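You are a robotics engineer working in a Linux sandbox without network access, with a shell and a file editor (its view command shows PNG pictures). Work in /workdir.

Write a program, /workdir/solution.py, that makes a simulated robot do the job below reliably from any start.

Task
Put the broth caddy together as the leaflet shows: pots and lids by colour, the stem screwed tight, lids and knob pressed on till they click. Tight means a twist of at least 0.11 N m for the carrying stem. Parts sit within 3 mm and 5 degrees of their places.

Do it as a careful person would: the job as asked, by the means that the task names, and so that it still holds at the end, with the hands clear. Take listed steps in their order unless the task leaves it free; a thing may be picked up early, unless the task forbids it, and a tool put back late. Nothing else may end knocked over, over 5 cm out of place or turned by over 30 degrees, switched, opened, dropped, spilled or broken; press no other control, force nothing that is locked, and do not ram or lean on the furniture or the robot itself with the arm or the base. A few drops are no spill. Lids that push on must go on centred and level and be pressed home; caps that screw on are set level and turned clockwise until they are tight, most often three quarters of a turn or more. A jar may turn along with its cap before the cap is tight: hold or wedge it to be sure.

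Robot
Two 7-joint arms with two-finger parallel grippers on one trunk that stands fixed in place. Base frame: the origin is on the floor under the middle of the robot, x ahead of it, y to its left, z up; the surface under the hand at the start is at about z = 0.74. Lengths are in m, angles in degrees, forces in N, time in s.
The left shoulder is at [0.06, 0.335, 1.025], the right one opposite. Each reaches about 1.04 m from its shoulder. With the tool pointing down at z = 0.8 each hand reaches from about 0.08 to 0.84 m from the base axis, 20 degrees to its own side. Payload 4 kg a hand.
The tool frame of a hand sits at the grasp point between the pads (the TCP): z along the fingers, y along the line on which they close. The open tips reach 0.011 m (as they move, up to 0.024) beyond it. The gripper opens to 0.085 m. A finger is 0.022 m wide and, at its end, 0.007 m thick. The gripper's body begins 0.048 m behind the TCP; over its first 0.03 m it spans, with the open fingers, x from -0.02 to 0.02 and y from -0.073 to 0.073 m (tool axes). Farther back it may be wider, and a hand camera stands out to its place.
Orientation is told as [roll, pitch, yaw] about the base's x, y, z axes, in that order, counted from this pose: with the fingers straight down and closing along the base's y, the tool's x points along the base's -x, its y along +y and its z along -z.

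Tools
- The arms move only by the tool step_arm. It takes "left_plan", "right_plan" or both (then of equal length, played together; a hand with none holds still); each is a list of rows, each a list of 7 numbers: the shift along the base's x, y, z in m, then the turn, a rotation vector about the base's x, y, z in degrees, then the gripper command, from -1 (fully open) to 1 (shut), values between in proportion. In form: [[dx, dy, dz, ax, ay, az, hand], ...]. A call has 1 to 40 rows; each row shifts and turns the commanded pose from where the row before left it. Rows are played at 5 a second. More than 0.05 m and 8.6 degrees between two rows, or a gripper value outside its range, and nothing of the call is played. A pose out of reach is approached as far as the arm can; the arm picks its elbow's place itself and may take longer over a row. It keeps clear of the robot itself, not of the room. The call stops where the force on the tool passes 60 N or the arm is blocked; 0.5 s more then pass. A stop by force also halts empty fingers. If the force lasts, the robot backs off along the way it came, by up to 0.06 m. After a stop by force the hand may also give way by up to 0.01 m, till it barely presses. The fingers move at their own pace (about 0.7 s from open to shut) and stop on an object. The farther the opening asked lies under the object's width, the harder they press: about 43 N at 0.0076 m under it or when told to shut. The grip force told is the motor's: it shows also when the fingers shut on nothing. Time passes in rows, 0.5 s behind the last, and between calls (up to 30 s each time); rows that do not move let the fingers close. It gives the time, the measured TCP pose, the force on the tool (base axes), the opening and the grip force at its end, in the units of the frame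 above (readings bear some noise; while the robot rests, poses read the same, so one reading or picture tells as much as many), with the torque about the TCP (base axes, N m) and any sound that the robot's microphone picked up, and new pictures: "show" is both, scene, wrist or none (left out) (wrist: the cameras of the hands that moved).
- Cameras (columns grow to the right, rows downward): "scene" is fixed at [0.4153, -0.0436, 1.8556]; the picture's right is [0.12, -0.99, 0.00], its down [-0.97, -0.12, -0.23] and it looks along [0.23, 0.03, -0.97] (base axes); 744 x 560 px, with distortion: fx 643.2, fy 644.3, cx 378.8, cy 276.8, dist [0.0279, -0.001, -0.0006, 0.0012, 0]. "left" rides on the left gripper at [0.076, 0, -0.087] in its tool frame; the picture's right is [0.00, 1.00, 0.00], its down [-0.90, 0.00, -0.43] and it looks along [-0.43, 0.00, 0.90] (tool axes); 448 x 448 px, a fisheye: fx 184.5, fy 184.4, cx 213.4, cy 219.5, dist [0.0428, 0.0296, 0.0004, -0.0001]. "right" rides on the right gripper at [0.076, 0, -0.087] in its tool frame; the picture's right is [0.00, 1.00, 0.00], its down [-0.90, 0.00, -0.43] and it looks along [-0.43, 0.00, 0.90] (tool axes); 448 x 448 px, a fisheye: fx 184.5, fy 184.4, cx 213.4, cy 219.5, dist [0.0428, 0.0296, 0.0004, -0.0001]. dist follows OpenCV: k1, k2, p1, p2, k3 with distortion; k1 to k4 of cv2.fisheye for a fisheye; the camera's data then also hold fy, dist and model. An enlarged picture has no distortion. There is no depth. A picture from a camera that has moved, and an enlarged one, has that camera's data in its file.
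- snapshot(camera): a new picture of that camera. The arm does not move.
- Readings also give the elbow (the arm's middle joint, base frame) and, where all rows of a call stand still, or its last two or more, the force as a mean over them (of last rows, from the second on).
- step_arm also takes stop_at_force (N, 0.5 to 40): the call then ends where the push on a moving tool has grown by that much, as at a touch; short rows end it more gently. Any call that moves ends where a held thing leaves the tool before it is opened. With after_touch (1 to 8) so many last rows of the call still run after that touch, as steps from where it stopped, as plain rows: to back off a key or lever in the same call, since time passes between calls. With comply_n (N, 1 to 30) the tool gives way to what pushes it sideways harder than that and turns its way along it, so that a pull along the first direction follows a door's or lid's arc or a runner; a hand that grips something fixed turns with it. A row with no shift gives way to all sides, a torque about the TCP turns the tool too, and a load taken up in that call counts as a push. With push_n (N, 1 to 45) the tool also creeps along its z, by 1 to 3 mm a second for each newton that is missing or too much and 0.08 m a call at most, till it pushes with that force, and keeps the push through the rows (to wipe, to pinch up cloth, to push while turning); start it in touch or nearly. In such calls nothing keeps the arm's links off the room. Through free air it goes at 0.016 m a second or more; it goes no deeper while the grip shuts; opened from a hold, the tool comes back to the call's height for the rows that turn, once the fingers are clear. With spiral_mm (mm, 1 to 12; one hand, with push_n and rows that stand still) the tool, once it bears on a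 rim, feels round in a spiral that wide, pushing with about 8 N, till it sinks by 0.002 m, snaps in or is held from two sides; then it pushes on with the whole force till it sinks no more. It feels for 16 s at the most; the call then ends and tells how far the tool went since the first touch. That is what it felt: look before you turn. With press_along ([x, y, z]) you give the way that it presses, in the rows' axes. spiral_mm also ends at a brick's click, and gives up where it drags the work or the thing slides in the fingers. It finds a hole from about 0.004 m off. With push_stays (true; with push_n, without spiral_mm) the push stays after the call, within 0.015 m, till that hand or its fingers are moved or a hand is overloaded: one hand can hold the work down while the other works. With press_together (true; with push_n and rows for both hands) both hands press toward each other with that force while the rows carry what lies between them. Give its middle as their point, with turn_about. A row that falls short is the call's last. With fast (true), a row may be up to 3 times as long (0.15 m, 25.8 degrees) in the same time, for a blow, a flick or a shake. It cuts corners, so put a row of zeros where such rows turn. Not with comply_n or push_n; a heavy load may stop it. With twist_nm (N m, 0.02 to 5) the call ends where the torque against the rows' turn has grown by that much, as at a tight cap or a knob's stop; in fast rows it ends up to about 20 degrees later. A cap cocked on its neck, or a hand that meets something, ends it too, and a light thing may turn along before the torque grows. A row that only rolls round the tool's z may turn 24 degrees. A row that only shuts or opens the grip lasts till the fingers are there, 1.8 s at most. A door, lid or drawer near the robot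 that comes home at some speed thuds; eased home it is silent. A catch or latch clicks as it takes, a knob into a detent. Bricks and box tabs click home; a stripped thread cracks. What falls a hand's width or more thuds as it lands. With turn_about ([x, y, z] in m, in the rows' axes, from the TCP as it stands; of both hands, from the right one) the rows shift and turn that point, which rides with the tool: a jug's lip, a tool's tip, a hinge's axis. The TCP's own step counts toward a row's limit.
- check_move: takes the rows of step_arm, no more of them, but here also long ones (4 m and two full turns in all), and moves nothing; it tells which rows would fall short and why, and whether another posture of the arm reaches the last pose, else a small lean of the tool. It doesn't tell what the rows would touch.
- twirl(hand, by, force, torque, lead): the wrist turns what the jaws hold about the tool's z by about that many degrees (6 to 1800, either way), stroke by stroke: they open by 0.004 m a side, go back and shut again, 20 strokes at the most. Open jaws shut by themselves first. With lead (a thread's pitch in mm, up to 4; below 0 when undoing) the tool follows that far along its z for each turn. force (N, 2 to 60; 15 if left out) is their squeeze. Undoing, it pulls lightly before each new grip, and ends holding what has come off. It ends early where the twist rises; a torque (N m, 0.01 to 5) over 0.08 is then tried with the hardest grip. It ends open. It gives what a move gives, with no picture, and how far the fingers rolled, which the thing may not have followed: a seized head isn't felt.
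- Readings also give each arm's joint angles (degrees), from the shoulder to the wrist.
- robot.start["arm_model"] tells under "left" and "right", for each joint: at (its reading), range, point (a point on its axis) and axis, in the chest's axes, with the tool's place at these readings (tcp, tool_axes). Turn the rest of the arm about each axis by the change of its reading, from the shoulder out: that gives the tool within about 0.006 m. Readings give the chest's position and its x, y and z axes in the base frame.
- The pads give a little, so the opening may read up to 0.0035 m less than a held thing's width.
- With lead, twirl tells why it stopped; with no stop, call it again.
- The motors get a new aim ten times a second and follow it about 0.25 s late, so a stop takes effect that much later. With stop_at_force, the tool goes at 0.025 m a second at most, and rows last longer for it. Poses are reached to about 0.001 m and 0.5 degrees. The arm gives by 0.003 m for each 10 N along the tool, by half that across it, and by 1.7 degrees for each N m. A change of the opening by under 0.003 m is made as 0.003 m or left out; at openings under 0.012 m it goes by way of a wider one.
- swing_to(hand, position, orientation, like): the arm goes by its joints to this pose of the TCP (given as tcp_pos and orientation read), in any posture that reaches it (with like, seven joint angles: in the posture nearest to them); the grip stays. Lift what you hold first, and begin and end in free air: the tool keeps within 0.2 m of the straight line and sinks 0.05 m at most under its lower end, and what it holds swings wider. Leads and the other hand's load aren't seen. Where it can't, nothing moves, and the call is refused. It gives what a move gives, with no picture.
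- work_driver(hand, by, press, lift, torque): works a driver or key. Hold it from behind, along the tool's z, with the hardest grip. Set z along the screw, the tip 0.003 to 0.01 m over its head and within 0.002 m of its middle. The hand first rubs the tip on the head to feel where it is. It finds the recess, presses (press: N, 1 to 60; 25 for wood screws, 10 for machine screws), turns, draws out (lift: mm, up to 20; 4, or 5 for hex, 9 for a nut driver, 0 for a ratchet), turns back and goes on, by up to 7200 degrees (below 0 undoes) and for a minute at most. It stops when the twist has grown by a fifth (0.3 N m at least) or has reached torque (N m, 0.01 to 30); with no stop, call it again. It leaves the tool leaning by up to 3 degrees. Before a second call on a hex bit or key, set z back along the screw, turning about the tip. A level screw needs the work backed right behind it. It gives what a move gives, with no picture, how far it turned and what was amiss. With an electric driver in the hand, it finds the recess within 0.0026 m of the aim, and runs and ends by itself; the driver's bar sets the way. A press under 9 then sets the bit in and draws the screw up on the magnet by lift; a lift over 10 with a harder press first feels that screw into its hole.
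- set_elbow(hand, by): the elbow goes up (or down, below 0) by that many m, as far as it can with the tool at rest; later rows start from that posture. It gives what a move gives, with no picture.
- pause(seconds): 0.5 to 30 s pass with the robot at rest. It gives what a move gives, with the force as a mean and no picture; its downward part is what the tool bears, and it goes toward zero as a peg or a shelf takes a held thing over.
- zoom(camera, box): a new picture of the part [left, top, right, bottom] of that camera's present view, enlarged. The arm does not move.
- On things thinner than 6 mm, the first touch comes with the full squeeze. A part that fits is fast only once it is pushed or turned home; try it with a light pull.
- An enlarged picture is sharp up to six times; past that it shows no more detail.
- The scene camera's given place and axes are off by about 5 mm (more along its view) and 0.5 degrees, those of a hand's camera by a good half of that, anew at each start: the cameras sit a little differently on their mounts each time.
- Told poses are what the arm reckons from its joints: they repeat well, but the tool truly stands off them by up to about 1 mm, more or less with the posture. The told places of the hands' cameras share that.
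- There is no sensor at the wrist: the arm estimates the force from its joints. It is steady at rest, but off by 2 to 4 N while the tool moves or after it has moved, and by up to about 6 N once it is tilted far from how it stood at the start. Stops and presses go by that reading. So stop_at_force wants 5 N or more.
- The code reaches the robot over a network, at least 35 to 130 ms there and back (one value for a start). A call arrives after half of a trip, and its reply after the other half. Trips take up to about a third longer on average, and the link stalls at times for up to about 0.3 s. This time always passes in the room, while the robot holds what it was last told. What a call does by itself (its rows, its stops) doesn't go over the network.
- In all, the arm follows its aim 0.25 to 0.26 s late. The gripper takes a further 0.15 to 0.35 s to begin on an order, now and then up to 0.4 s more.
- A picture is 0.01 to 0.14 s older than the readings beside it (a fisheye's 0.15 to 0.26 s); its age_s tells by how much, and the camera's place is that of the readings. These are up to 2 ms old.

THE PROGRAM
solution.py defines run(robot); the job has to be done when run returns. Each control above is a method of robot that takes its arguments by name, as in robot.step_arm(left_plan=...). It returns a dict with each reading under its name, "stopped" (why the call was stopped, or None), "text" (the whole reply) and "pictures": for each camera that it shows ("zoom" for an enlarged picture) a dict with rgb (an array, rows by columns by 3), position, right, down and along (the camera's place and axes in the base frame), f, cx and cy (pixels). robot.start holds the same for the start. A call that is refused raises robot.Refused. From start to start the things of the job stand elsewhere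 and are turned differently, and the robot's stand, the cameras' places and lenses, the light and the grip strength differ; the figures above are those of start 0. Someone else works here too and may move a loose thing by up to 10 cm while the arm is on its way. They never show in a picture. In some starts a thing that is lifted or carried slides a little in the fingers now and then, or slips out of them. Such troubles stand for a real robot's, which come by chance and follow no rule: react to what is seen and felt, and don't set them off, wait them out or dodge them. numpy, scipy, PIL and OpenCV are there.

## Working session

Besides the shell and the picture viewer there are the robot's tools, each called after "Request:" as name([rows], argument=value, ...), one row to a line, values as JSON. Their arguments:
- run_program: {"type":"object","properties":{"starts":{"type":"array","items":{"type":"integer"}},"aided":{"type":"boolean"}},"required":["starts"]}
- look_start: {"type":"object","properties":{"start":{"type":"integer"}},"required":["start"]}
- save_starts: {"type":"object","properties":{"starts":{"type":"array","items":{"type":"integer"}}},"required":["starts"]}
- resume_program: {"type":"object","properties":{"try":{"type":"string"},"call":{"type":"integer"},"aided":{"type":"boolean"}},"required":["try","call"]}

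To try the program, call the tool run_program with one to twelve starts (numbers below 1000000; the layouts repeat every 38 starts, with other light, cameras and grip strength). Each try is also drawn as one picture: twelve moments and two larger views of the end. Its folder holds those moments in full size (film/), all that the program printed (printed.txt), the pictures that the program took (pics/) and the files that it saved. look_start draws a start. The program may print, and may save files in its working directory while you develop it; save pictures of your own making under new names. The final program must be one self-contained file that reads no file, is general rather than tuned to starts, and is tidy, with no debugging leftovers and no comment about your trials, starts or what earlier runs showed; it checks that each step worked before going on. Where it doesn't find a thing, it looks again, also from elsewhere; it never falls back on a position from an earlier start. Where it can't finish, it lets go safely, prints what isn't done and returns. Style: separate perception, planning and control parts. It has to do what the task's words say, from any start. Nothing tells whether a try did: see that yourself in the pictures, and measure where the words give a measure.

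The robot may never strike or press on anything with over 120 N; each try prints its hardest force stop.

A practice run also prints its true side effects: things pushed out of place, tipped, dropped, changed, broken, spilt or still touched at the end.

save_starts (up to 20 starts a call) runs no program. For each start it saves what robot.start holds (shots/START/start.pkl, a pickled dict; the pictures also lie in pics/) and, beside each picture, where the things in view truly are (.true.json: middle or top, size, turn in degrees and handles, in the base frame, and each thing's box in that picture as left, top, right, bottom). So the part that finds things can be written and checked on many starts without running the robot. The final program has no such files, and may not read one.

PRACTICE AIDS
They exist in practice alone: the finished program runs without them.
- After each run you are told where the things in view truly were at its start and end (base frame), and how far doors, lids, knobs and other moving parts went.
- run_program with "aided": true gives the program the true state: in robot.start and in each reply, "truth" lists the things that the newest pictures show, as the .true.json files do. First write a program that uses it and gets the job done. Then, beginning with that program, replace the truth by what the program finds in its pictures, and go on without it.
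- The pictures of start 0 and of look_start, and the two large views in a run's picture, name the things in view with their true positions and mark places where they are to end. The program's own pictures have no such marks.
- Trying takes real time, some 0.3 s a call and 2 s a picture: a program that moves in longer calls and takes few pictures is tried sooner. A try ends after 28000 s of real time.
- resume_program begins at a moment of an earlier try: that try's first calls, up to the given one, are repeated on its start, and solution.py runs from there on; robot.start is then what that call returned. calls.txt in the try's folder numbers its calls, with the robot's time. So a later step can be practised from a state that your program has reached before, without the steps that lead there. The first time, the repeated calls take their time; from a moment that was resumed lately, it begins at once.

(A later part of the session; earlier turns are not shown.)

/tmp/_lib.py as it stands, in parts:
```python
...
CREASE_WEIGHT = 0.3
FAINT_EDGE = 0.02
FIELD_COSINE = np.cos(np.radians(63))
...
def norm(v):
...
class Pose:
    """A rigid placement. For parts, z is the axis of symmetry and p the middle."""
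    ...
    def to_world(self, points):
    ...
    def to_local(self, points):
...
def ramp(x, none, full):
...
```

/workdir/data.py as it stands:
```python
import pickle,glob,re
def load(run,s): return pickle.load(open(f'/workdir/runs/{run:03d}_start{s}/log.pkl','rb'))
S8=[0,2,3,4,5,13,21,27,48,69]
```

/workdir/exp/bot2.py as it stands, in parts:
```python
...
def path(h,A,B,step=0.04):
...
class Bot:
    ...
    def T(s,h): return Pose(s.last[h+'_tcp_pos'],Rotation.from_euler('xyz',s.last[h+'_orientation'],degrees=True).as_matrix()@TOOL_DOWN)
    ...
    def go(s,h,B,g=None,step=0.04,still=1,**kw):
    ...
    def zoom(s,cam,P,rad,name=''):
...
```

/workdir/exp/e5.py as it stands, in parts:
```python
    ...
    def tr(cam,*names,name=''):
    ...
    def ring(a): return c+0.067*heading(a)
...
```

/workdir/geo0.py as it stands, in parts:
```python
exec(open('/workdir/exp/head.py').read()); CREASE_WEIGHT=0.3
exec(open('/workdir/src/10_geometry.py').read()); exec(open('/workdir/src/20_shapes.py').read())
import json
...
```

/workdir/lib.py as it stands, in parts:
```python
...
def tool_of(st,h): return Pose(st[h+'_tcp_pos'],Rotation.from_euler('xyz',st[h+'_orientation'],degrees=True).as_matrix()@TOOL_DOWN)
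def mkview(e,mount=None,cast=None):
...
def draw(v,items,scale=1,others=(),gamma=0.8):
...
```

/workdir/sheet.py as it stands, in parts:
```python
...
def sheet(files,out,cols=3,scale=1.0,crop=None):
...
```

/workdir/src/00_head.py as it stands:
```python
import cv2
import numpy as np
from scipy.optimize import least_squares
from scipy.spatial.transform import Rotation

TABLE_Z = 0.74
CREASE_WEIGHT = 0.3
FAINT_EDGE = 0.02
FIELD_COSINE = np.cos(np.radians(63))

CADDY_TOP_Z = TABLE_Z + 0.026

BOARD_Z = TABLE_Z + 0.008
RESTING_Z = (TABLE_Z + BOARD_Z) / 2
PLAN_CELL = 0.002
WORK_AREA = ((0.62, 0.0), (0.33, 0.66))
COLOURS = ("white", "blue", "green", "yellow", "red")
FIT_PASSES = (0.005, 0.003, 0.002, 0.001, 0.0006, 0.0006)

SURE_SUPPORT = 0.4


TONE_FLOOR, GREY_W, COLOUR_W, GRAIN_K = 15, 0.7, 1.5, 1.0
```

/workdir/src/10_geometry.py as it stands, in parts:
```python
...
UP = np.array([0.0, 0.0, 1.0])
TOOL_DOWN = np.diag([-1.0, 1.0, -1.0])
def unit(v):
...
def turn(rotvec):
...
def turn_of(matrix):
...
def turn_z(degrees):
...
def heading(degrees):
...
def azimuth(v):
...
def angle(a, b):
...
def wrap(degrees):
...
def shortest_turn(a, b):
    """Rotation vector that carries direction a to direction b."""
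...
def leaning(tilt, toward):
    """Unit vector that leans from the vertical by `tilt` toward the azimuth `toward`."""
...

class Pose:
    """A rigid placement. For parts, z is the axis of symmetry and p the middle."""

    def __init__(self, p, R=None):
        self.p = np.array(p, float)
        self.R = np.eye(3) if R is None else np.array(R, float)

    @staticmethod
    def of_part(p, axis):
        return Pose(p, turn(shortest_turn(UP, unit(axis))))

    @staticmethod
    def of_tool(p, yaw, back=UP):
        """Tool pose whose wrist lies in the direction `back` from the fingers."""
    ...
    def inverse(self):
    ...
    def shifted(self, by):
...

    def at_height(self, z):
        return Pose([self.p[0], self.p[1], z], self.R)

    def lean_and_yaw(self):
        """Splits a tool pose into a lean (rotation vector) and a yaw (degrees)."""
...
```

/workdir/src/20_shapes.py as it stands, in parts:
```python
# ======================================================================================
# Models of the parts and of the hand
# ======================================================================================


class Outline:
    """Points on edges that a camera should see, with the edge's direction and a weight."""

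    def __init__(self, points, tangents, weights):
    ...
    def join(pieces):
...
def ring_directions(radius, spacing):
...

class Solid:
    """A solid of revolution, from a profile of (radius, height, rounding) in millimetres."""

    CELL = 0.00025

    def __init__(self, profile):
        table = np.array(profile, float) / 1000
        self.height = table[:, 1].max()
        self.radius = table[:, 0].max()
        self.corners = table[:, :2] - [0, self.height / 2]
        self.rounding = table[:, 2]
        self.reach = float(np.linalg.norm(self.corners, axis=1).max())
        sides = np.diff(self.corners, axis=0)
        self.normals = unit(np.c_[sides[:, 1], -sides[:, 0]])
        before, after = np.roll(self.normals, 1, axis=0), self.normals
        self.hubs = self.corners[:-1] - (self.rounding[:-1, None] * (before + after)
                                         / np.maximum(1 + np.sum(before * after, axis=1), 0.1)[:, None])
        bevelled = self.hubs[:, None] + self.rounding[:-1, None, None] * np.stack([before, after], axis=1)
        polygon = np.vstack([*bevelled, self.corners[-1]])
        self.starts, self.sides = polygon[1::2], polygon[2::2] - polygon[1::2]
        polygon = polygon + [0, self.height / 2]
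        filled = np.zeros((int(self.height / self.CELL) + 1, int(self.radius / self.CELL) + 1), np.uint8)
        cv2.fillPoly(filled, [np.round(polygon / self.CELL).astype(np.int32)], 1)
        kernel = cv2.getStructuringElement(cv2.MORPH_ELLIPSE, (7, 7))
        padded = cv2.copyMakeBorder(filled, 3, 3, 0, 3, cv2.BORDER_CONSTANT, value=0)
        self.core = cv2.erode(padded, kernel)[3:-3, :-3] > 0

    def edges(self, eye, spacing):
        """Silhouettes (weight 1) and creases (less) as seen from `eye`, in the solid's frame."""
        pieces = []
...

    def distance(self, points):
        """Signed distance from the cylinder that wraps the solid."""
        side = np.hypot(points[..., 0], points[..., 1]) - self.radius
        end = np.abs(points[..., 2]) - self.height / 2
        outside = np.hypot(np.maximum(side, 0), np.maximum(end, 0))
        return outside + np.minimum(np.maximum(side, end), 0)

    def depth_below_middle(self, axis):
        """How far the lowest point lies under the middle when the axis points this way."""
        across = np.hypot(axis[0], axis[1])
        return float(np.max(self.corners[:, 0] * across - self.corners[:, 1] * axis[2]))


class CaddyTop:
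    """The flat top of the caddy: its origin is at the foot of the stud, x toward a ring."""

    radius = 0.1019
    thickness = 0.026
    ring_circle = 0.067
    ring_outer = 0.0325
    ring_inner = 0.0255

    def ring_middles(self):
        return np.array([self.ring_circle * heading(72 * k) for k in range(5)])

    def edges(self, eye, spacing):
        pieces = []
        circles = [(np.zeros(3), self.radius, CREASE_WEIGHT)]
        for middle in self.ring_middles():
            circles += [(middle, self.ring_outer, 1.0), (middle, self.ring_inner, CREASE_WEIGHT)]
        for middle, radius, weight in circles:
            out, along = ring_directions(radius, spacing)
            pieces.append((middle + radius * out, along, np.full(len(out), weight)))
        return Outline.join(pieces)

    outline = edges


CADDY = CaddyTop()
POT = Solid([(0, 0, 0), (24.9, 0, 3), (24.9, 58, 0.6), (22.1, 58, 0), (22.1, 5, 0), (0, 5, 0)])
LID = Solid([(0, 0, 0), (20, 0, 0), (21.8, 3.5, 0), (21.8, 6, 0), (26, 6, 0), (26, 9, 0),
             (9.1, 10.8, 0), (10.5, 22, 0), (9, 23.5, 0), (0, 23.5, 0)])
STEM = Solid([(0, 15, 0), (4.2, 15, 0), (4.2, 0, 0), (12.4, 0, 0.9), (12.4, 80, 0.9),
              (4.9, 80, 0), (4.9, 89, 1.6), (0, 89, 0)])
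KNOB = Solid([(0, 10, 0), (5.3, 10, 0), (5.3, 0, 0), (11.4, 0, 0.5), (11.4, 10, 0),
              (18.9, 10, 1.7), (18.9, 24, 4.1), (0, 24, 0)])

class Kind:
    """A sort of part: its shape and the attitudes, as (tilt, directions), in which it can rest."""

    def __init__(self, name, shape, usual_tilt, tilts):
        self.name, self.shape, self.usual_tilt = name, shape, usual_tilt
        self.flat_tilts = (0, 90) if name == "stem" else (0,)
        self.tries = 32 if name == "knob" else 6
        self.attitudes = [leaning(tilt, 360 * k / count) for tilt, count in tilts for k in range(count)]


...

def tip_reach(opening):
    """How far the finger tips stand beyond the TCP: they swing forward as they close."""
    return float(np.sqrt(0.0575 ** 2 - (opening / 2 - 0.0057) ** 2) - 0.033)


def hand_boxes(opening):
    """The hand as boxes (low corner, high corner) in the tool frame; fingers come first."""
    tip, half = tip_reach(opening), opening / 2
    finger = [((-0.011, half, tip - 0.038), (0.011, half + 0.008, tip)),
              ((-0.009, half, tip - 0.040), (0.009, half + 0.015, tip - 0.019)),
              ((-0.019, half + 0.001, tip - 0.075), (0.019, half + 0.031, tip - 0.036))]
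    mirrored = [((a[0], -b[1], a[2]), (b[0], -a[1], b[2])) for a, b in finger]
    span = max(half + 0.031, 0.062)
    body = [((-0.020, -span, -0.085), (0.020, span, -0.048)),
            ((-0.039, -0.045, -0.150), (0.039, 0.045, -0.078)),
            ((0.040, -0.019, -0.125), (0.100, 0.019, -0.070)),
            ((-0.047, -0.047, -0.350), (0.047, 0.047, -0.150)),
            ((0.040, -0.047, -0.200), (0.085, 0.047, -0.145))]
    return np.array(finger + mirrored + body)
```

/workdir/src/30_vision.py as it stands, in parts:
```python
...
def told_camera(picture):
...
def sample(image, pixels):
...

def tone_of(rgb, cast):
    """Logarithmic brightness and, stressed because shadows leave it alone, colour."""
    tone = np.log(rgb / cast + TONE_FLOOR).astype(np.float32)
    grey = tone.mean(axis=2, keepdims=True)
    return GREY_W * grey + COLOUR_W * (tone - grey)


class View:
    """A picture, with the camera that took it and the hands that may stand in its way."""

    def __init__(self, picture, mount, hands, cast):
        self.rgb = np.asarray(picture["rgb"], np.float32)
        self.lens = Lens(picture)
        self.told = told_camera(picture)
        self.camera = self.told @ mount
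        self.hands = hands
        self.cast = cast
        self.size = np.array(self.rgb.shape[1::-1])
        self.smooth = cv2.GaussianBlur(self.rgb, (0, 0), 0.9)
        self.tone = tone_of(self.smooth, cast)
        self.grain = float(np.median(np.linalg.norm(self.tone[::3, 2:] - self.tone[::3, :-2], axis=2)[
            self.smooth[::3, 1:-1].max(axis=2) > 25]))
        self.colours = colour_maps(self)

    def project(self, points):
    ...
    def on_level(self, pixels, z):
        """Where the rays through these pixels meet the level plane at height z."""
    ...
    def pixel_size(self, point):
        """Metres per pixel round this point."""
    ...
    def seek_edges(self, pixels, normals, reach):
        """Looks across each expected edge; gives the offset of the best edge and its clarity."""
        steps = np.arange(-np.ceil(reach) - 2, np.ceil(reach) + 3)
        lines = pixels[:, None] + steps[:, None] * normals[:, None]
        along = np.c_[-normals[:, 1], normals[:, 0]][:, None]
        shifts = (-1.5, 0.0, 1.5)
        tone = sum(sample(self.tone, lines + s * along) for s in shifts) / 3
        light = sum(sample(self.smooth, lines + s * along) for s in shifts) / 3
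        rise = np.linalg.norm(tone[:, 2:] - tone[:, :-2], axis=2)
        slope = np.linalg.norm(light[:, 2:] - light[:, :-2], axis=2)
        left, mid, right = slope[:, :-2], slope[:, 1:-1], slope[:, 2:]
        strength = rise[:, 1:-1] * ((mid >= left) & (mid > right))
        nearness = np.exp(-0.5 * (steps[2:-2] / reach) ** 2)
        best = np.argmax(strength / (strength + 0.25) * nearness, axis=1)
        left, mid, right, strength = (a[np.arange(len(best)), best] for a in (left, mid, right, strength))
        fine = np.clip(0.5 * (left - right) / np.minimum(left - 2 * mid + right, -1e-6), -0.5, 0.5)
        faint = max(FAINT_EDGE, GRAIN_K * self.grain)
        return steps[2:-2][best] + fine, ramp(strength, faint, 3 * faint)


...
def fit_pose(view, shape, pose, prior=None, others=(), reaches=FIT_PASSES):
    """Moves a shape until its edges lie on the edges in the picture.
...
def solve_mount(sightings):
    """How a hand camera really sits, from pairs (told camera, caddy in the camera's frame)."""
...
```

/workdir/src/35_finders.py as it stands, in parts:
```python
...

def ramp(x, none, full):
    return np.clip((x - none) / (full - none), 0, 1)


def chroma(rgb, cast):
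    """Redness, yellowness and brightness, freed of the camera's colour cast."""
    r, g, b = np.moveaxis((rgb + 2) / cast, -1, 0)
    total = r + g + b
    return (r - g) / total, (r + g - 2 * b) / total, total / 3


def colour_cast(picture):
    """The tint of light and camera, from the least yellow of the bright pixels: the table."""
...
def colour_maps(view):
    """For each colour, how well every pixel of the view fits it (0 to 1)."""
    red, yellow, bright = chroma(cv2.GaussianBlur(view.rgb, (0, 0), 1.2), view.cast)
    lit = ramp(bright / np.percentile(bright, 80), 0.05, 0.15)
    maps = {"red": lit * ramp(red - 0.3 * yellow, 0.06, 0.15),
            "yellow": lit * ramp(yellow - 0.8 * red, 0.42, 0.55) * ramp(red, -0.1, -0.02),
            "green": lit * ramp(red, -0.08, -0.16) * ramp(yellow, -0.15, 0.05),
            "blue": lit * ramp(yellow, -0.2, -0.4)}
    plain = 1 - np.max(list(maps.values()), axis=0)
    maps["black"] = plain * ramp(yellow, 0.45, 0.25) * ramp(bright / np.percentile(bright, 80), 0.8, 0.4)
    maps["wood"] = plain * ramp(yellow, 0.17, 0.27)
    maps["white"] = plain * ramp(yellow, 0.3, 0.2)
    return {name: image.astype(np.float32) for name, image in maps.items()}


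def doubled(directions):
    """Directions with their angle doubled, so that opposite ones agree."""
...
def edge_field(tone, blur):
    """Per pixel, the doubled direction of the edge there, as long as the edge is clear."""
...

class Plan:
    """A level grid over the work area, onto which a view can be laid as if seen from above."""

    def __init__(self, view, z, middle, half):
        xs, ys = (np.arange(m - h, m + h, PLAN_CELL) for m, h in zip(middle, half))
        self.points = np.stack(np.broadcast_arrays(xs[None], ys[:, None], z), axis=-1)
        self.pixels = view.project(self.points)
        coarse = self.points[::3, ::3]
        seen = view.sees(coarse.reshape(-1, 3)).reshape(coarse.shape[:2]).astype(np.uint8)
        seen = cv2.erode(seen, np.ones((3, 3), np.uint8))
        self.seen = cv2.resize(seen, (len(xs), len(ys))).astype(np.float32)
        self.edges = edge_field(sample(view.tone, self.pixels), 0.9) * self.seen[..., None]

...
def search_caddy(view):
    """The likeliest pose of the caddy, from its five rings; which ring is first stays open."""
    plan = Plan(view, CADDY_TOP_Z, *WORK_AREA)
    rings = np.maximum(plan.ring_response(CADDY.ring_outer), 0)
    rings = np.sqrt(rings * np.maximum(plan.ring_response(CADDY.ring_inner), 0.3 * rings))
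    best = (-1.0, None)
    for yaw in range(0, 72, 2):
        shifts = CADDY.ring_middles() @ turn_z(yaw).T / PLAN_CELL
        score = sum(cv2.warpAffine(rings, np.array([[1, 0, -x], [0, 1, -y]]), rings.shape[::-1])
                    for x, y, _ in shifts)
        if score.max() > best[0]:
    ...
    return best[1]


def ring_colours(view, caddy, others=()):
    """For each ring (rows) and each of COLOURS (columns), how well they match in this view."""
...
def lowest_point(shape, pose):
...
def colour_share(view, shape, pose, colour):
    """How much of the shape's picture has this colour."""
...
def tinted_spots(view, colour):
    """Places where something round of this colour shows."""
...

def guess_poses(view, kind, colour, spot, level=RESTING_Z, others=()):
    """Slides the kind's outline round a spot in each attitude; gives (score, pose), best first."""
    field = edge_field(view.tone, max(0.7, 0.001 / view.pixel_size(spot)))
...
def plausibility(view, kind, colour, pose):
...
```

```bash
cd /workdir && python - <<'E'
s=open('/workdir/src/30_vision.py').read()
i=s.index('def tone_of'); j=s.index('class View:')
s=s[:i]+s[j:]
s=s.replace("""        self.tone = tone_of(self.smooth, cast)
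        self.grain = float(np.median(np.linalg.norm(self.tone[::3, 2:] - self.tone[::3, :-2], axis=2)[
            self.smooth[::3, 1:-1].max(axis=2) > 25]))
""","""        self.tone = np.log(self.smooth / cast + 15).astype(np.float32)
        grain = np.linalg.norm(self.tone[::3, 2:] - self.tone[::3, :-2], axis=2)
        self.faint = max(FAINT_EDGE, float(np.median(grain)))
""")
s=s.replace("""        faint = max(FAINT_EDGE, GRAIN_K * self.grain)
        return steps[2:-2][best] + fine, ramp(strength, faint, 3 * faint)
""","""        return steps[2:-2][best] + fine, ramp(strength, self.faint, 3 * self.faint)
""")
open('/workdir/src/30_vision.py','w').write(s)
s=open('/workdir/src/00_head.py').read()
s=s.replace('TONE_FLOOR, GREY_W, COLOUR_W, GRAIN_K = 15, 0.7, 1.5, 1.0\n\n\n','')
open('/workdir/src/00_head.py','w').write(s)
E
cat > /tmp/a.py <<'E'
import sys; sys.path.insert(0,'/workdir')
from lib import *
D=load(9,32)['log']; ims=[]
def boxes(v,h,e,scale):
    im=draw(v,[],scale,gamma=.5); T=tool_of(e['state'],h)
    for n,(lo,hi) in enumerate(hand_boxes(e['state'][h+'_width'])[:8]):
        for ax in range(3):
            for a in (0,1):
                for b in (0,1):
                    p=np.array([lo,hi]); q=np.zeros((20,3)); o=[i for i in range(3) if i!=ax]
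                    q[:,ax]=np.linspace(lo[ax],hi[ax],20); q[:,o[0]]=p[a,o[0]]; q[:,o[1]]=p[b,o[1]]
                    if (v.camera.to_local(T.to_world(q))[:,2]<.005).any(): continue
                    cv2.polylines(im,[((v.project(T.to_world(q))+.5)*scale).astype(np.int32)],False,[(0,255,0),(255,255,0),(255,0,255),(0,255,0),(255,255,0),(255,0,255),(0,0,255),(255,0,0)][n],1)
    return im
for i in (0,17,24,4,23):
    e=D[i]; v=mkview(e); ims.append(boxes(v,e['cam'],e,1.4))
e=load(8,3)['log'][0]; ims.append(boxes(mkview(e,Pose(*pickle.load(open('mounts.pkl','rb'))[3,'left'])),'left',e,1.4))
sheet(ims,'pics/a.png',3)
E
python /tmp/a.py
```

```text
(no output)
```

View /workdir/pics/a.png

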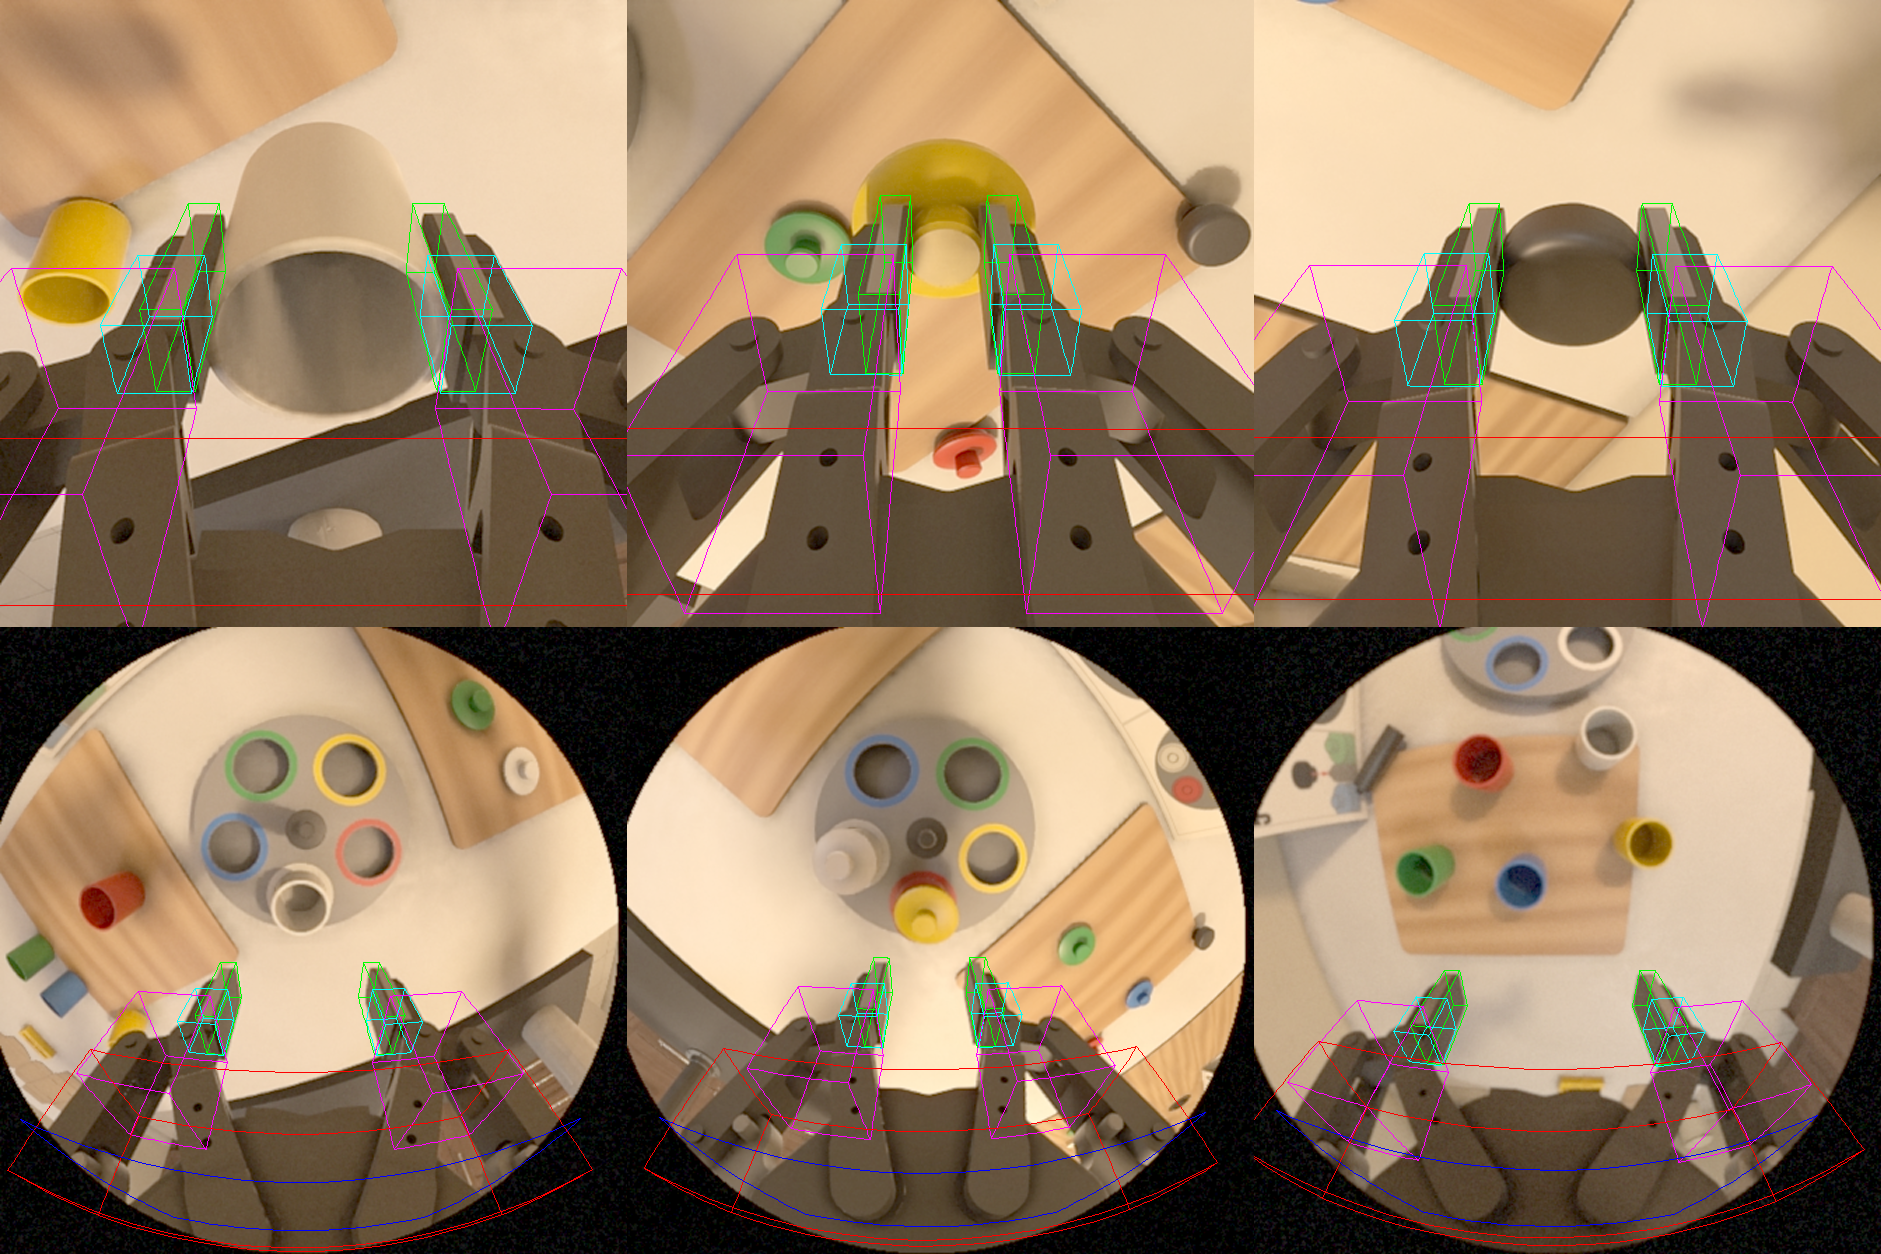

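```bash
cd /workdir && cat > src/00_head.py <<'E'
"""Puts the broth caddy together: stem, pots, lids and knob, in the leaflet's order.

Perception fits models of the parts to the edges in the hand cameras' pictures.
Planning chooses hands, grasps and routes that are in reach and clear of everything else.
Control moves the arms, by feel wherever they may touch something.
The job ties these together, checks every step and starts over from what it sees after a setback.

Lengths are in metres and angles in degrees, unless a name or a comment says otherwise.
"""

import itertools
from dataclasses import dataclass

import cv2
import numpy as np
from scipy.optimize import least_squares, linear_sum_assignment
from scipy.spatial.transform import Rotation

COLOURS = ("white", "blue", "green", "yellow", "red")
SIDES = {"left": 1, "right": -1}

TABLE_Z = 0.74
BOARD_Z = TABLE_Z + 0.008
CADDY_TOP_Z = TABLE_Z + 0.026


class Setback(Exception):
    """A step did not work out; the job looks again and has another go."""


E
python - <<'E'
s=open('/workdir/src/10_geometry.py').read().lstrip('\n')
s=s.replace('''        return Pose(p, turn(shortest_turn(UP, unit(axis))))
''','''        tip_over = turn([0.0, np.radians(angle(axis, UP)), 0.0])
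        return Pose(p, turn_z(azimuth(axis)) @ tip_over)
''')
s=s.replace('''    def at_height(self, z):
        return Pose([self.p[0], self.p[1], z], self.R)
''','''    def raised(self, by):
        return self.shifted(by * UP)

    def backed(self, by):
        """A tool pose drawn back along its own fingers."""
        return self.shifted(-by * self.axis)

    def apart(self, other):
        """The distance and the angle between two poses."""
        return norm(other.p - self.p), float(np.degrees(norm(turn_of(other.R @ self.R.T))))
''')
s=s.replace('''class Pose:''','''def ramp(x, none, full):
    """0 where x is at `none`, 1 where it is at `full`, and linear between."""
    return np.clip((x - none) / (full - none), 0, 1)


class Pose:''')
open('/workdir/src/10_geometry.py','w').write(s)

s=open('/workdir/src/20_shapes.py').read()
s=s.replace('''# ======================================================================================


class Outline''','''# ======================================================================================

CREASE_WEIGHT = 0.3  # a crease shows less surely than a silhouette does
OPEN = 0.085


class Outline''')
i=s.index('    def distance(self'); j=s.index('    def depth_below_middle')
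s=s[:i]+s[j:]
s=s.replace('''        self.core = cv2.erode(padded, kernel)[3:-3, :-3] > 0
''','''        self.core = cv2.erode(padded, kernel)[3:-3, :-3] > 0
        self.skin = revolved(np.concatenate([np.linspace(a, b, int(norm(b - a) / 0.007) + 2)[:-1]
                                             for a, b in zip(self.corners, self.corners[1:])]))
''')
s=s.replace('''class Solid:''','''def revolved(profile):
    """Points on the circles that (radius, height) pairs sweep round the z axis."""
    return np.concatenate([r * ring_directions(r, 0.006)[0] + z * UP for r, z in profile])


class Solid:''')
i=s.index('class CaddyTop'); j=s.index('POT = Solid')
s=s[:i]+'''class Circles:
    """A flat pattern of circles, each given as (middle, radius, weight)."""

    def __init__(self, circles):
        self.circles = circles

    def outline(self, eye, spacing):
        pieces = []
        for middle, radius, weight in self.circles:
            out, along = ring_directions(radius, spacing)
            pieces.append((middle + radius * out, along, np.full(len(out), weight)))
        return Outline.join(pieces)


# The caddy's frame lies on its top, at the foot of the stud, with x toward a ring.
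CADDY_RADIUS, RING_OUTER, RING_INNER = 0.1019, 0.0325, 0.0255
RINGS = np.array([0.067 * heading(72 * k) for k in range(5)])
CADDY = Circles([(np.zeros(3), CADDY_RADIUS, CREASE_WEIGHT)]
                + [(middle, RING_OUTER, 1.0) for middle in RINGS]
                + [(middle, RING_INNER, CREASE_WEIGHT) for middle in RINGS])
CADDY_SKIN = revolved([(r, 0) for r in np.linspace(0, CADDY_RADIUS, 12)] + [(0.004, 0.012)])

'''+s[j:]
i=s.index('class Kind'); j=s.index('def tip_reach')
s=s[:i]+'''POT_MOUTH = Circles([(UP * POT.height / 2, radius, 1.0) for radius in (0.0249, 0.0221)])


@dataclass
class Kind:
    """A sort of part, and what the robot has to know to see it and to handle it."""

    name: str
    shape: Solid
    attitudes: list  # (tilt, number of directions) in which to look for it
    flat_tilts: tuple  # tilts at which it rests on a flat surface
    drop_tilts: tuple  # tilts at which it may be let go on the table
    grips: list  # (width, height above the foot, farthest that the finger tips go past it)
    seat_height: float  # of its foot over the caddy's top, when it is home
    way_in: float  # from where it first meets its place until it is home
    direct_tilt: float  # up to this tilt it goes straight to its place, else it is stood up first
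    grip_slant: float  # the most that the fingers may slant to its axis when they put it in


KINDS = {kind.name: kind for kind in (
    Kind("stem", STEM, [(0, 1), (90, 36)], (0, 90), (0, 90),
         [(0.025, 0.060, 0.022), (0.025, 0.045, 0.011)], 0.0, 0.012, 5, 0),
    Kind("pot", POT, [(0, 1), (16, 8), (90, 18), (180, 1)], (0, 90, 180), (0, 90),
         [(0.050, 0.048, 0.016), (0.050, 0.030, 0.011), (0.050, 0.010, 0.016)], -0.022, 0.022, 30, 35),
    Kind("lid", LID, [(0, 1), (20, 8), (139, 12), (180, 1)], (0, 180), (0, 20, 40, 139),
         [(0.021, 0.022, 0.0095), (0.052, 0.0075, 0.007)], 0.030, 0.006, 30, 30),
    Kind("knob", KNOB, [(0, 1), (20, 6), (51, 12), (90, 12), (180, 1)], (0, 90, 180), (0, 90),
         [(0.038, 0.016, 0.010)], 0.080, 0.009, 5, 25))}


'''+s[j:]
s=s.replace('''(0.009, half + 0.015, tip - 0.019)),
              ((-0.019, half + 0.001, tip - 0.075), (0.019, half + 0.031, tip - 0.036))]''','''(0.009, half + 0.015, tip - 0.015)),
              ((-0.019, half + 0.001, tip - 0.075), (0.019, half + 0.031, tip - 0.040))]''')
s=s.replace('''    return np.array(finger + mirrored + body)
''','''    return np.array(finger + mirrored + body)


def hand_corners(opening):
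    return np.array([corner for box in hand_boxes(opening) for corner in itertools.product(*box.T)])


def hand_gap(opening, points):
    """The least distance between the hand and points in the tool frame; 0 if one is inside."""
    boxes = hand_boxes(opening)
    near = np.all((points > boxes.min(axis=(0, 1)) - 0.02) & (points < boxes.max(axis=(0, 1)) + 0.02), axis=1)
    outside = np.maximum(boxes[:, :1] - points[near], points[near] - boxes[:, 1:]).clip(min=0)
    return float(np.sqrt(np.min(np.sum(outside ** 2, axis=2), initial=0.02 ** 2)))
''')
open('/workdir/src/20_shapes.py','w').write(s.rstrip('\n')+'\n\n\n')

s=open('/workdir/src/30_vision.py').read()
s=s.replace('''# ======================================================================================


class Lens''','''# ======================================================================================

FAINT_EDGE = 0.02
FIELD_COSINE = np.cos(np.radians(63))
FIT_PASSES = (0.005, 0.003, 0.002, 0.001, 0.0006, 0.0006)


class Lens''')
open('/workdir/src/30_vision.py','w').write(s)

s=open('/workdir/src/35_finders.py').read()
i=s.index('def ramp'); j=s.index('def chroma')
s=s[:i].rstrip('\n')+'''

WORK_AREA = ((0.60, 0.0), (0.33, 0.66))  # middle and half size
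PLAN_CELL = 0.002
SURE_SUPPORT = 0.65


'''+s[j:]
s=s.replace('CADDY.ring_outer','RING_OUTER').replace('CADDY.ring_inner','RING_INNER').replace('CADDY.ring_middles()','RINGS')
s=s.replace('''    maps["wood"] = plain * ramp(yellow, 0.17, 0.27)
''','')
s=s.replace('''def __init__(self, view, z, middle, half):
        xs, ys = (np.arange(m - h, m + h, PLAN_CELL) for m, h in zip(middle, half))''','''def __init__(self, view, z):
        xs, ys = (np.arange(middle - half, middle + half, PLAN_CELL) for middle, half in zip(*WORK_AREA))''').replace(', *WORK_AREA)\n',')\n')
s=s.replace('class Plan:','class TopView:').replace('= Plan(','= TopView(').replace('PLAN_CELL','TOP_CELL').replace('plan.','top.').replace('plan = ','top = ')
i=s.index('def guess_poses')
s=s[:i]+'''def plausibility(view, part, pose):
    """Favours the right colour, and the attitudes in which a part usually rests."""
    flat = min(abs(pose.tilt - tilt) for tilt in part.kind.flat_tilts) < 1.5
    usual = (1.0 if flat else 0.9) * (1.0 if pose.tilt < 30 or part.shape is STEM else 0.85)
    return usual * (0.25 + min(colour_share(view, part.shape, pose, part.colour), 0.75))


def guess_poses(view, part, spot, level, others=()):
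    """Slides the part's outline round a spot in each attitude; gives (score, pose), best first."""
    field = edge_field(view.tone, max(0.7, 0.001 / view.pixel_size(spot)))
    steps = np.arange(-0.024, 0.025, 0.002)
    shifts = np.stack(np.meshgrid(steps, steps, [0.0]), axis=-1).reshape(-1, 3)
    guesses = []
    for axis in (leaning(tilt, 360 * k / count) for tilt, count in part.kind.attitudes for k in range(count)):
        height = level + part.shape.depth_below_middle(axis)
        pose = Pose.of_part(view.on_level(view.project(spot), height), axis)
        edges, share = view.outline(part.shape, pose, others, 0.003 / view.pixel_size(spot))
        if share < 0.4:
            continue
        wanted = doubled(view.across(edges)[1]) * (edges.weights / edges.weights.sum())[:, None]
        scores = np.sum(sample(field, view.project(edges.points + shifts[:, None])) * wanted, axis=(1, 2))
        pose = pose.shifted(shifts[np.argmax(scores)])
        guesses.append((scores.max() * plausibility(view, part, pose), pose))
    return sorted(guesses, key=lambda guess: -guess[0])


def variants(pose):
    """Poses that a fit may have missed narrowly: slid along the axis, end for end, or tipped."""
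    poses = [Pose.of_part(pose.p + slide * pose.axis, way * pose.axis)
             for way in (1, -1) for slide in (-0.008, -0.004, 0.004, 0.008)]
    return poses + [Pose(pose.p, pose.R @ turn(0.3 * heading(a))) for a in range(0, 360, 90)]


def search_part(view, part, spot, levels, others=()):
    """The fit of a part that rests near the spot on one of the levels, or None."""
    def fitted(start, level=np.mean(levels), tilt=None):
        def resting(pose):
            height = (lowest_point(part.shape, pose) - level) / 0.002
            if tilt is None:
                return np.array([height])
            return np.r_[2 * height, (pose.axis[2] if tilt == 90 else pose.axis[:2]) / 0.002]
        return fit_pose(view, part.shape, start, resting, others)

    def merit(fit):
        return fit.evidence * plausibility(view, part, fit.pose) * (fit.visible > 0.5)

    guesses = [pose for _, pose in guess_poses(view, part, spot, np.mean(levels), others)]
    if not guesses:
        return None
    best = max((fitted(pose) for pose in guesses[:32 if part.shape is KNOB else 6]), key=merit)
    best = max([best] + [fitted(pose) for pose in variants(best.pose)], key=merit)
    flat = [fitted(pose, level, tilt) for tilt in part.kind.flat_tilts for level in levels
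            for pose in [best.pose] + guesses[:2] if abs(pose.tilt - tilt) < 25]
    best = max([best] + flat, key=merit)
    right_colour = colour_share(view, part.shape, best.pose, part.colour) > 0.35
    return best if best.support > SURE_SUPPORT and right_colour and merit(best) > 0 else None


def near(expected, shift, degrees):
    """A prior that holds a pose to the expected one, within about this shift and turn."""
    def prior(pose):
        return np.r_[(pose.p - expected.p) / shift, turn_of(pose.R @ expected.R.T) / np.radians(degrees)]
    return prior


def search_held(view, part, tool, expected):
    """The fit of a part between the fingers, where it may have slid or swung."""
    def gripped(start):
        def prior(pose):
            held = tool.inverse() @ pose
            return np.r_[(held.p - start.p) / [0.002, 0.0007, 0.002], (held.axis - start.axis) / 0.025]
        return fit_pose(view, part.shape, tool @ start, prior)

    best = gripped(expected)
    if best.support < 0.8:
        for swing, x, z in itertools.product((-0.5, -0.25, 0, 0.25, 0.5), (-0.006, 0, 0.006), (0, 0.007, 0.014)):
            swung = Pose([x, 0, z + 0.012], turn([0, swing, 0])) @ expected.shifted([0, 0, -0.012])
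            fit = gripped(swung)
            best = fit if fit.support > best.support + 0.03 and fit.evidence > best.evidence else best
    return best


'''
open('/workdir/src/35_finders.py','w').write(s)
E
cat > src/40_scene.py <<'E'
# ======================================================================================
# Perception: what is known of the scene, and how the hand cameras keep it up to date
# ======================================================================================


class Part:
    def __init__(self, kind, colour):
        self.kind, self.shape, self.colour = KINDS[kind], KINDS[kind].shape, colour
        self.name = kind if colour == "black" else f"{colour} {kind}"
        self.pose = None  # where it lies loose; None while that isn't known
        self.last_place = None
        self.on_caddy = False
        self.done = False

    @property
    def floor(self):
        """The highest that the surface round the part can be."""
        return max(BOARD_Z, lowest_point(self.shape, self.pose) - 0.003)


class Scene:
    def __init__(self):
        self.caddy = None
        self.ring_of = {}
        self.back_wall = 0.0  # nothing is known of the room beyond the farthest part
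        self.stem, self.knob = Part("stem", "black"), Part("knob", "black")
        self.pots = {colour: Part("pot", colour) for colour in COLOURS}
        self.lids = {colour: Part("lid", colour) for colour in COLOURS}
        self.steps = [[self.stem], list(self.pots.values()), list(self.lids.values()), [self.knob]]
        self.parts = [part for step in self.steps for part in step]

    def seat(self, part):
        """The pose that a part has when it is home."""
        foot = RINGS[self.ring_of[part.colour]] if part.colour in COLOURS else np.zeros(3)
        return self.caddy @ Pose(foot + UP * (part.kind.seat_height + part.shape.height / 2))

    def solids(self, but=None):
        return [(part.shape, self.seat(part) if part.on_caddy else part.pose) for part in self.parts
                if part is not but and (part.on_caddy or part.pose is not None)]

    def cloud(self, but=None, caddy=True):
        """Points on the surfaces of everything that a hand must keep clear of."""
        clouds = [pose.to_world(shape.skin) for shape, pose in self.solids(but)]
        if caddy and self.caddy is not None:
            clouds.append(self.caddy.to_world(CADDY_SKIN))
        return np.concatenate(clouds + [np.zeros((0, 3))])

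    def is_taken(self, spot, but=None):
        """Whether something already known explains what shows at this spot."""
        return (norm((spot - self.caddy.p)[:2]) < CADDY_RADIUS
                or any(norm((spot - pose.p)[:2]) < shape.radius + 0.008 for shape, pose in self.solids(but)))


class Eyes:
    """The two hand cameras."""

    def __init__(self, robot, arms, scene):
        self.robot, self.arms, self.scene = robot, arms, scene
        self.mounts = {hand: Pose(np.zeros(3)) for hand in SIDES}
        self.casts, self.lenses, self.brackets = {}, {}, {}

    def view(self, hand, picture):
        hands = [(self.arms.tool(side), hand_boxes(self.arms.width(side))) for side in SIDES]
        return View(picture, self.mounts[hand], hands, self.casts[hand])

    def wide(self, hand):
        picture = self.robot.snapshot(camera=hand)["pictures"][hand]
        if hand not in self.casts:
            self.casts[hand], self.lenses[hand] = colour_cast(picture), Lens(picture)
            self.brackets[hand] = self.arms.tool(hand).inverse() @ told_camera(picture)
        return self.view(hand, picture)

    def close(self, hand, middle, radius):
        """An enlarged view of a ball round this point."""
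        camera = self.arms.tool(hand) @ self.brackets[hand] @ self.mounts[hand]
        across = Pose.of_part(middle, middle - camera.p).to_world(radius * ring_directions(1.0, 0.2)[0])
        pixels = self.lenses[hand].pixels(camera.to_local(across)).clip(0, PICTURE_SIZE)
        box = [int(edge) for edge in (*pixels.min(axis=0), *pixels.max(axis=0))]
        try:
            return self.view(hand, self.robot.zoom(camera=hand, box=box)["pictures"]["zoom"])
        except self.robot.Refused as refusal:
            raise Setback("the place is out of the camera's view") from refusal

    def hiders(self, hand, but=None):
        """The solids that may stand between a camera and what it looks at."""
        tool, load = self.arms.tool(hand), self.arms.loads[hand]
        near_by = [(shape, pose) for shape, pose in self.scene.solids(but) if norm((pose.p - tool.p)[:2]) < 0.25]
        return near_by + ([(load.part.shape, tool @ load.held)] if load else [])

    def find_caddy(self, hand):
        """Searches the whole view for the caddy and reads the colours of its rings."""
        view = self.wide(hand)
        fit = fit_pose(view, CADDY, search_caddy(view), standing_on_table)
        if fit.support < 0.5 or fit.visible < 0.8:
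            return False
        view = self.close(hand, fit.pose.p, CADDY_RADIUS)
        matches = ring_colours(view, fit.pose)
        rings, colours = linear_sum_assignment(matches, maximize=True)
        if np.sort(matches[rings, colours])[1] < 0.3:
            return False
        self.scene.caddy = fit.pose
        self.scene.ring_of = {COLOURS[colour]: ring for ring, colour in zip(rings, colours)}
        return self.track_caddy(hand, view)

    def track_caddy(self, hand, view=None):
        """Measures the caddy anew; false if it is no longer where it was."""
        scene = self.scene
        view = view or self.close(hand, scene.caddy.p, CADDY_RADIUS)
        hiders = self.hiders(hand)
        fit = fit_pose(view, CADDY, scene.caddy, standing_on_table, hiders, (0.008,) + FIT_PASSES)
        if fit.support < SURE_SUPPORT or fit.visible < 0.12:
            return False
        matches = ring_colours(view, fit.pose, hiders)
        if any(row.max() > row[COLOURS.index(colour)] + 0.6 and COLOURS[row.argmax()] != "white"
               for colour, row in ((colour, matches[ring]) for colour, ring in scene.ring_of.items())):
            return False
        scene.caddy = Pose([*fit.pose.p[:2], CADDY_TOP_Z], turn_z(azimuth(fit.pose.R[:, 0])))
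        return True

    def sight_caddy(self, hand):
        """One sighting for solve_mount, or None."""
        view = self.close(hand, self.scene.caddy.p, CADDY_RADIUS + 0.008)
        found = search_caddy(view)
        fifths = round((azimuth(self.scene.caddy.R[:, 0]) - azimuth(found.R[:, 0])) / 72)
        fit = fit_pose(view, CADDY, found @ Pose(np.zeros(3), turn_z(72 * fifths)), others=self.hiders(hand))
        return (view.told, view.camera.inverse() @ fit.pose) if fit.support > 0.75 else None

    def find_parts(self, hand, parts):
        """Searches the whole view for these parts, and takes a close look at each likely place."""
        view = self.wide(hand)
        for part in sorted(parts, key=lambda part: {"white": 1, "black": 2}.get(part.colour, 0)):
            spots = [spot for spot in tinted_spots(view, part.colour) if not self.scene.is_taken(spot)]
            guesses = [guess for spot in spots[:8 if part.colour in ("white", "black") else 3]
                       for guess in guess_poses(view, part, spot, BOARD_Z)[:1]]
            tried = []
            for score, pose in sorted(guesses, key=lambda guess: -guess[0]):
                if score < 0.35 or len(tried) == 3 or part.pose is not None:
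                    break
                if all(norm(pose.p - spot) > 0.02 for spot in tried) and not self.scene.is_taken(pose.p):
                    tried.append(pose.p)
                    self.track_part(hand, part, pose.p)

    def track_part(self, hand, part, spot):
        """Measures a loose part near this spot; its pose is None if it isn't there."""
        view = self.close(hand, spot, part.shape.reach + 0.02)
        fit = search_part(view, part, spot, (TABLE_Z, BOARD_Z), self.hiders(hand, but=part))
        part.pose = fit.pose if fit and not self.scene.is_taken(fit.pose.p, but=part) else None
        if part.pose is not None:
            part.last_place = part.pose.p
        return part.pose is not None

    def measure_load(self, hand):
        """Measures how the part sits between the fingers now."""
        tool, load = self.arms.tool(hand), self.arms.loads[hand]
        view = self.close(hand, (tool @ load.held).p, load.part.shape.reach + 0.012)
        fit = search_held(view, load.part, tool, load.held)
        if fit.support < 0.5:
            raise Setback("it can't be made out between the fingers")
        load.held = tool.inverse() @ fit.pose

    def measure_seat(self, hand, part):
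        """Where exactly the part has to go, seen from just above that place."""
        scene = self.scene
        if part.shape is not LID:
            if not self.track_caddy(hand):
                raise Setback("the caddy has moved")
            return scene.seat(part)
        pot = scene.pots[part.colour]
        standing = scene.seat(pot)
        view = self.close(hand, standing.p + UP * POT.height / 2, 0.04)
        fit = fit_pose(view, POT_MOUTH, standing, near(standing, 0.001, 0.3), self.hiders(hand, but=pot), FIT_PASSES[2:])
        shift = (fit.pose.p - standing.p) * [1, 1, 0]
        if fit.support < 0.4 or norm(shift) > 0.004:
            raise Setback("its pot is not where it was")
        return scene.seat(part).shifted(shift)

    def is_home(self, hand, part):
        """Whether the part shows at its place on the caddy."""
        seat = self.scene.seat(part)
        view = self.close(hand, seat.p, part.shape.reach + 0.015)
        shape = POT_MOUTH if part.shape is POT else part.shape
        fit = fit_pose(view, shape, seat, near(seat, 0.003, 2.0), self.hiders(hand, but=part))
        return fit.support > 0.55 and norm(fit.pose.p - seat.p) < 0.006 and fit.pose.tilt < 6


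E
sed -i 's/^FAINT_EDGE = 0.02/PICTURE_SIZE = 448\nFAINT_EDGE = 0.02/' src/30_vision.py
cat > src/50_planning.py <<'E'
# ======================================================================================
# Planning: reach, grasps and routes
# ======================================================================================

SHOULDERS = {hand: np.array([0.06, 0.335 * side, 1.025]) for hand, side in SIDES.items()}
UPPER_ARM, FOREARM, WRIST_TO_TCP = 0.4208, 0.3143, 0.31
WORKING_STRETCH = 0.718  # shoulder to wrist, where the hand touches things
UTMOST_STRETCH = 0.728
FINGER_ROOM = 0.016  # how much wider than a part the fingers are when they come
STANDOFF = 0.07  # how far from a part the hand stops to look at it
FREE_STRIP_X = 0.38  # where parts are stood up, between the robot and the boards


def posture(hand, places, turns):
    """For tool poses: the arm's stretch, the wrist's bend, and its roll from the middle of its range."""
    fingers = turns[..., 2]
    arm = places - WRIST_TO_TCP * fingers - SHOULDERS[hand]
    stretch = np.linalg.norm(arm, axis=-1, keepdims=True)
    along = arm / stretch
    up = unit(UP - along * along[..., 2:])
    elbow_way = unit(up + 0.27 * SIDES[hand] * np.cross(up, along))
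    ahead = (UPPER_ARM ** 2 - FOREARM ** 2 + stretch ** 2) / (2 * stretch)
    elbow = ahead * along + np.sqrt(np.maximum(UPPER_ARM ** 2 - ahead ** 2, 0)) * elbow_way
    x, y, z = np.moveaxis(np.einsum("...ji,...j->...i", turns, unit(arm - elbow)), -1, 0)
    return stretch[..., 0], np.degrees(np.arccos(z.clip(-1, 1))), np.degrees(np.arctan2(y, x))


def stretch_of(hand, tool):
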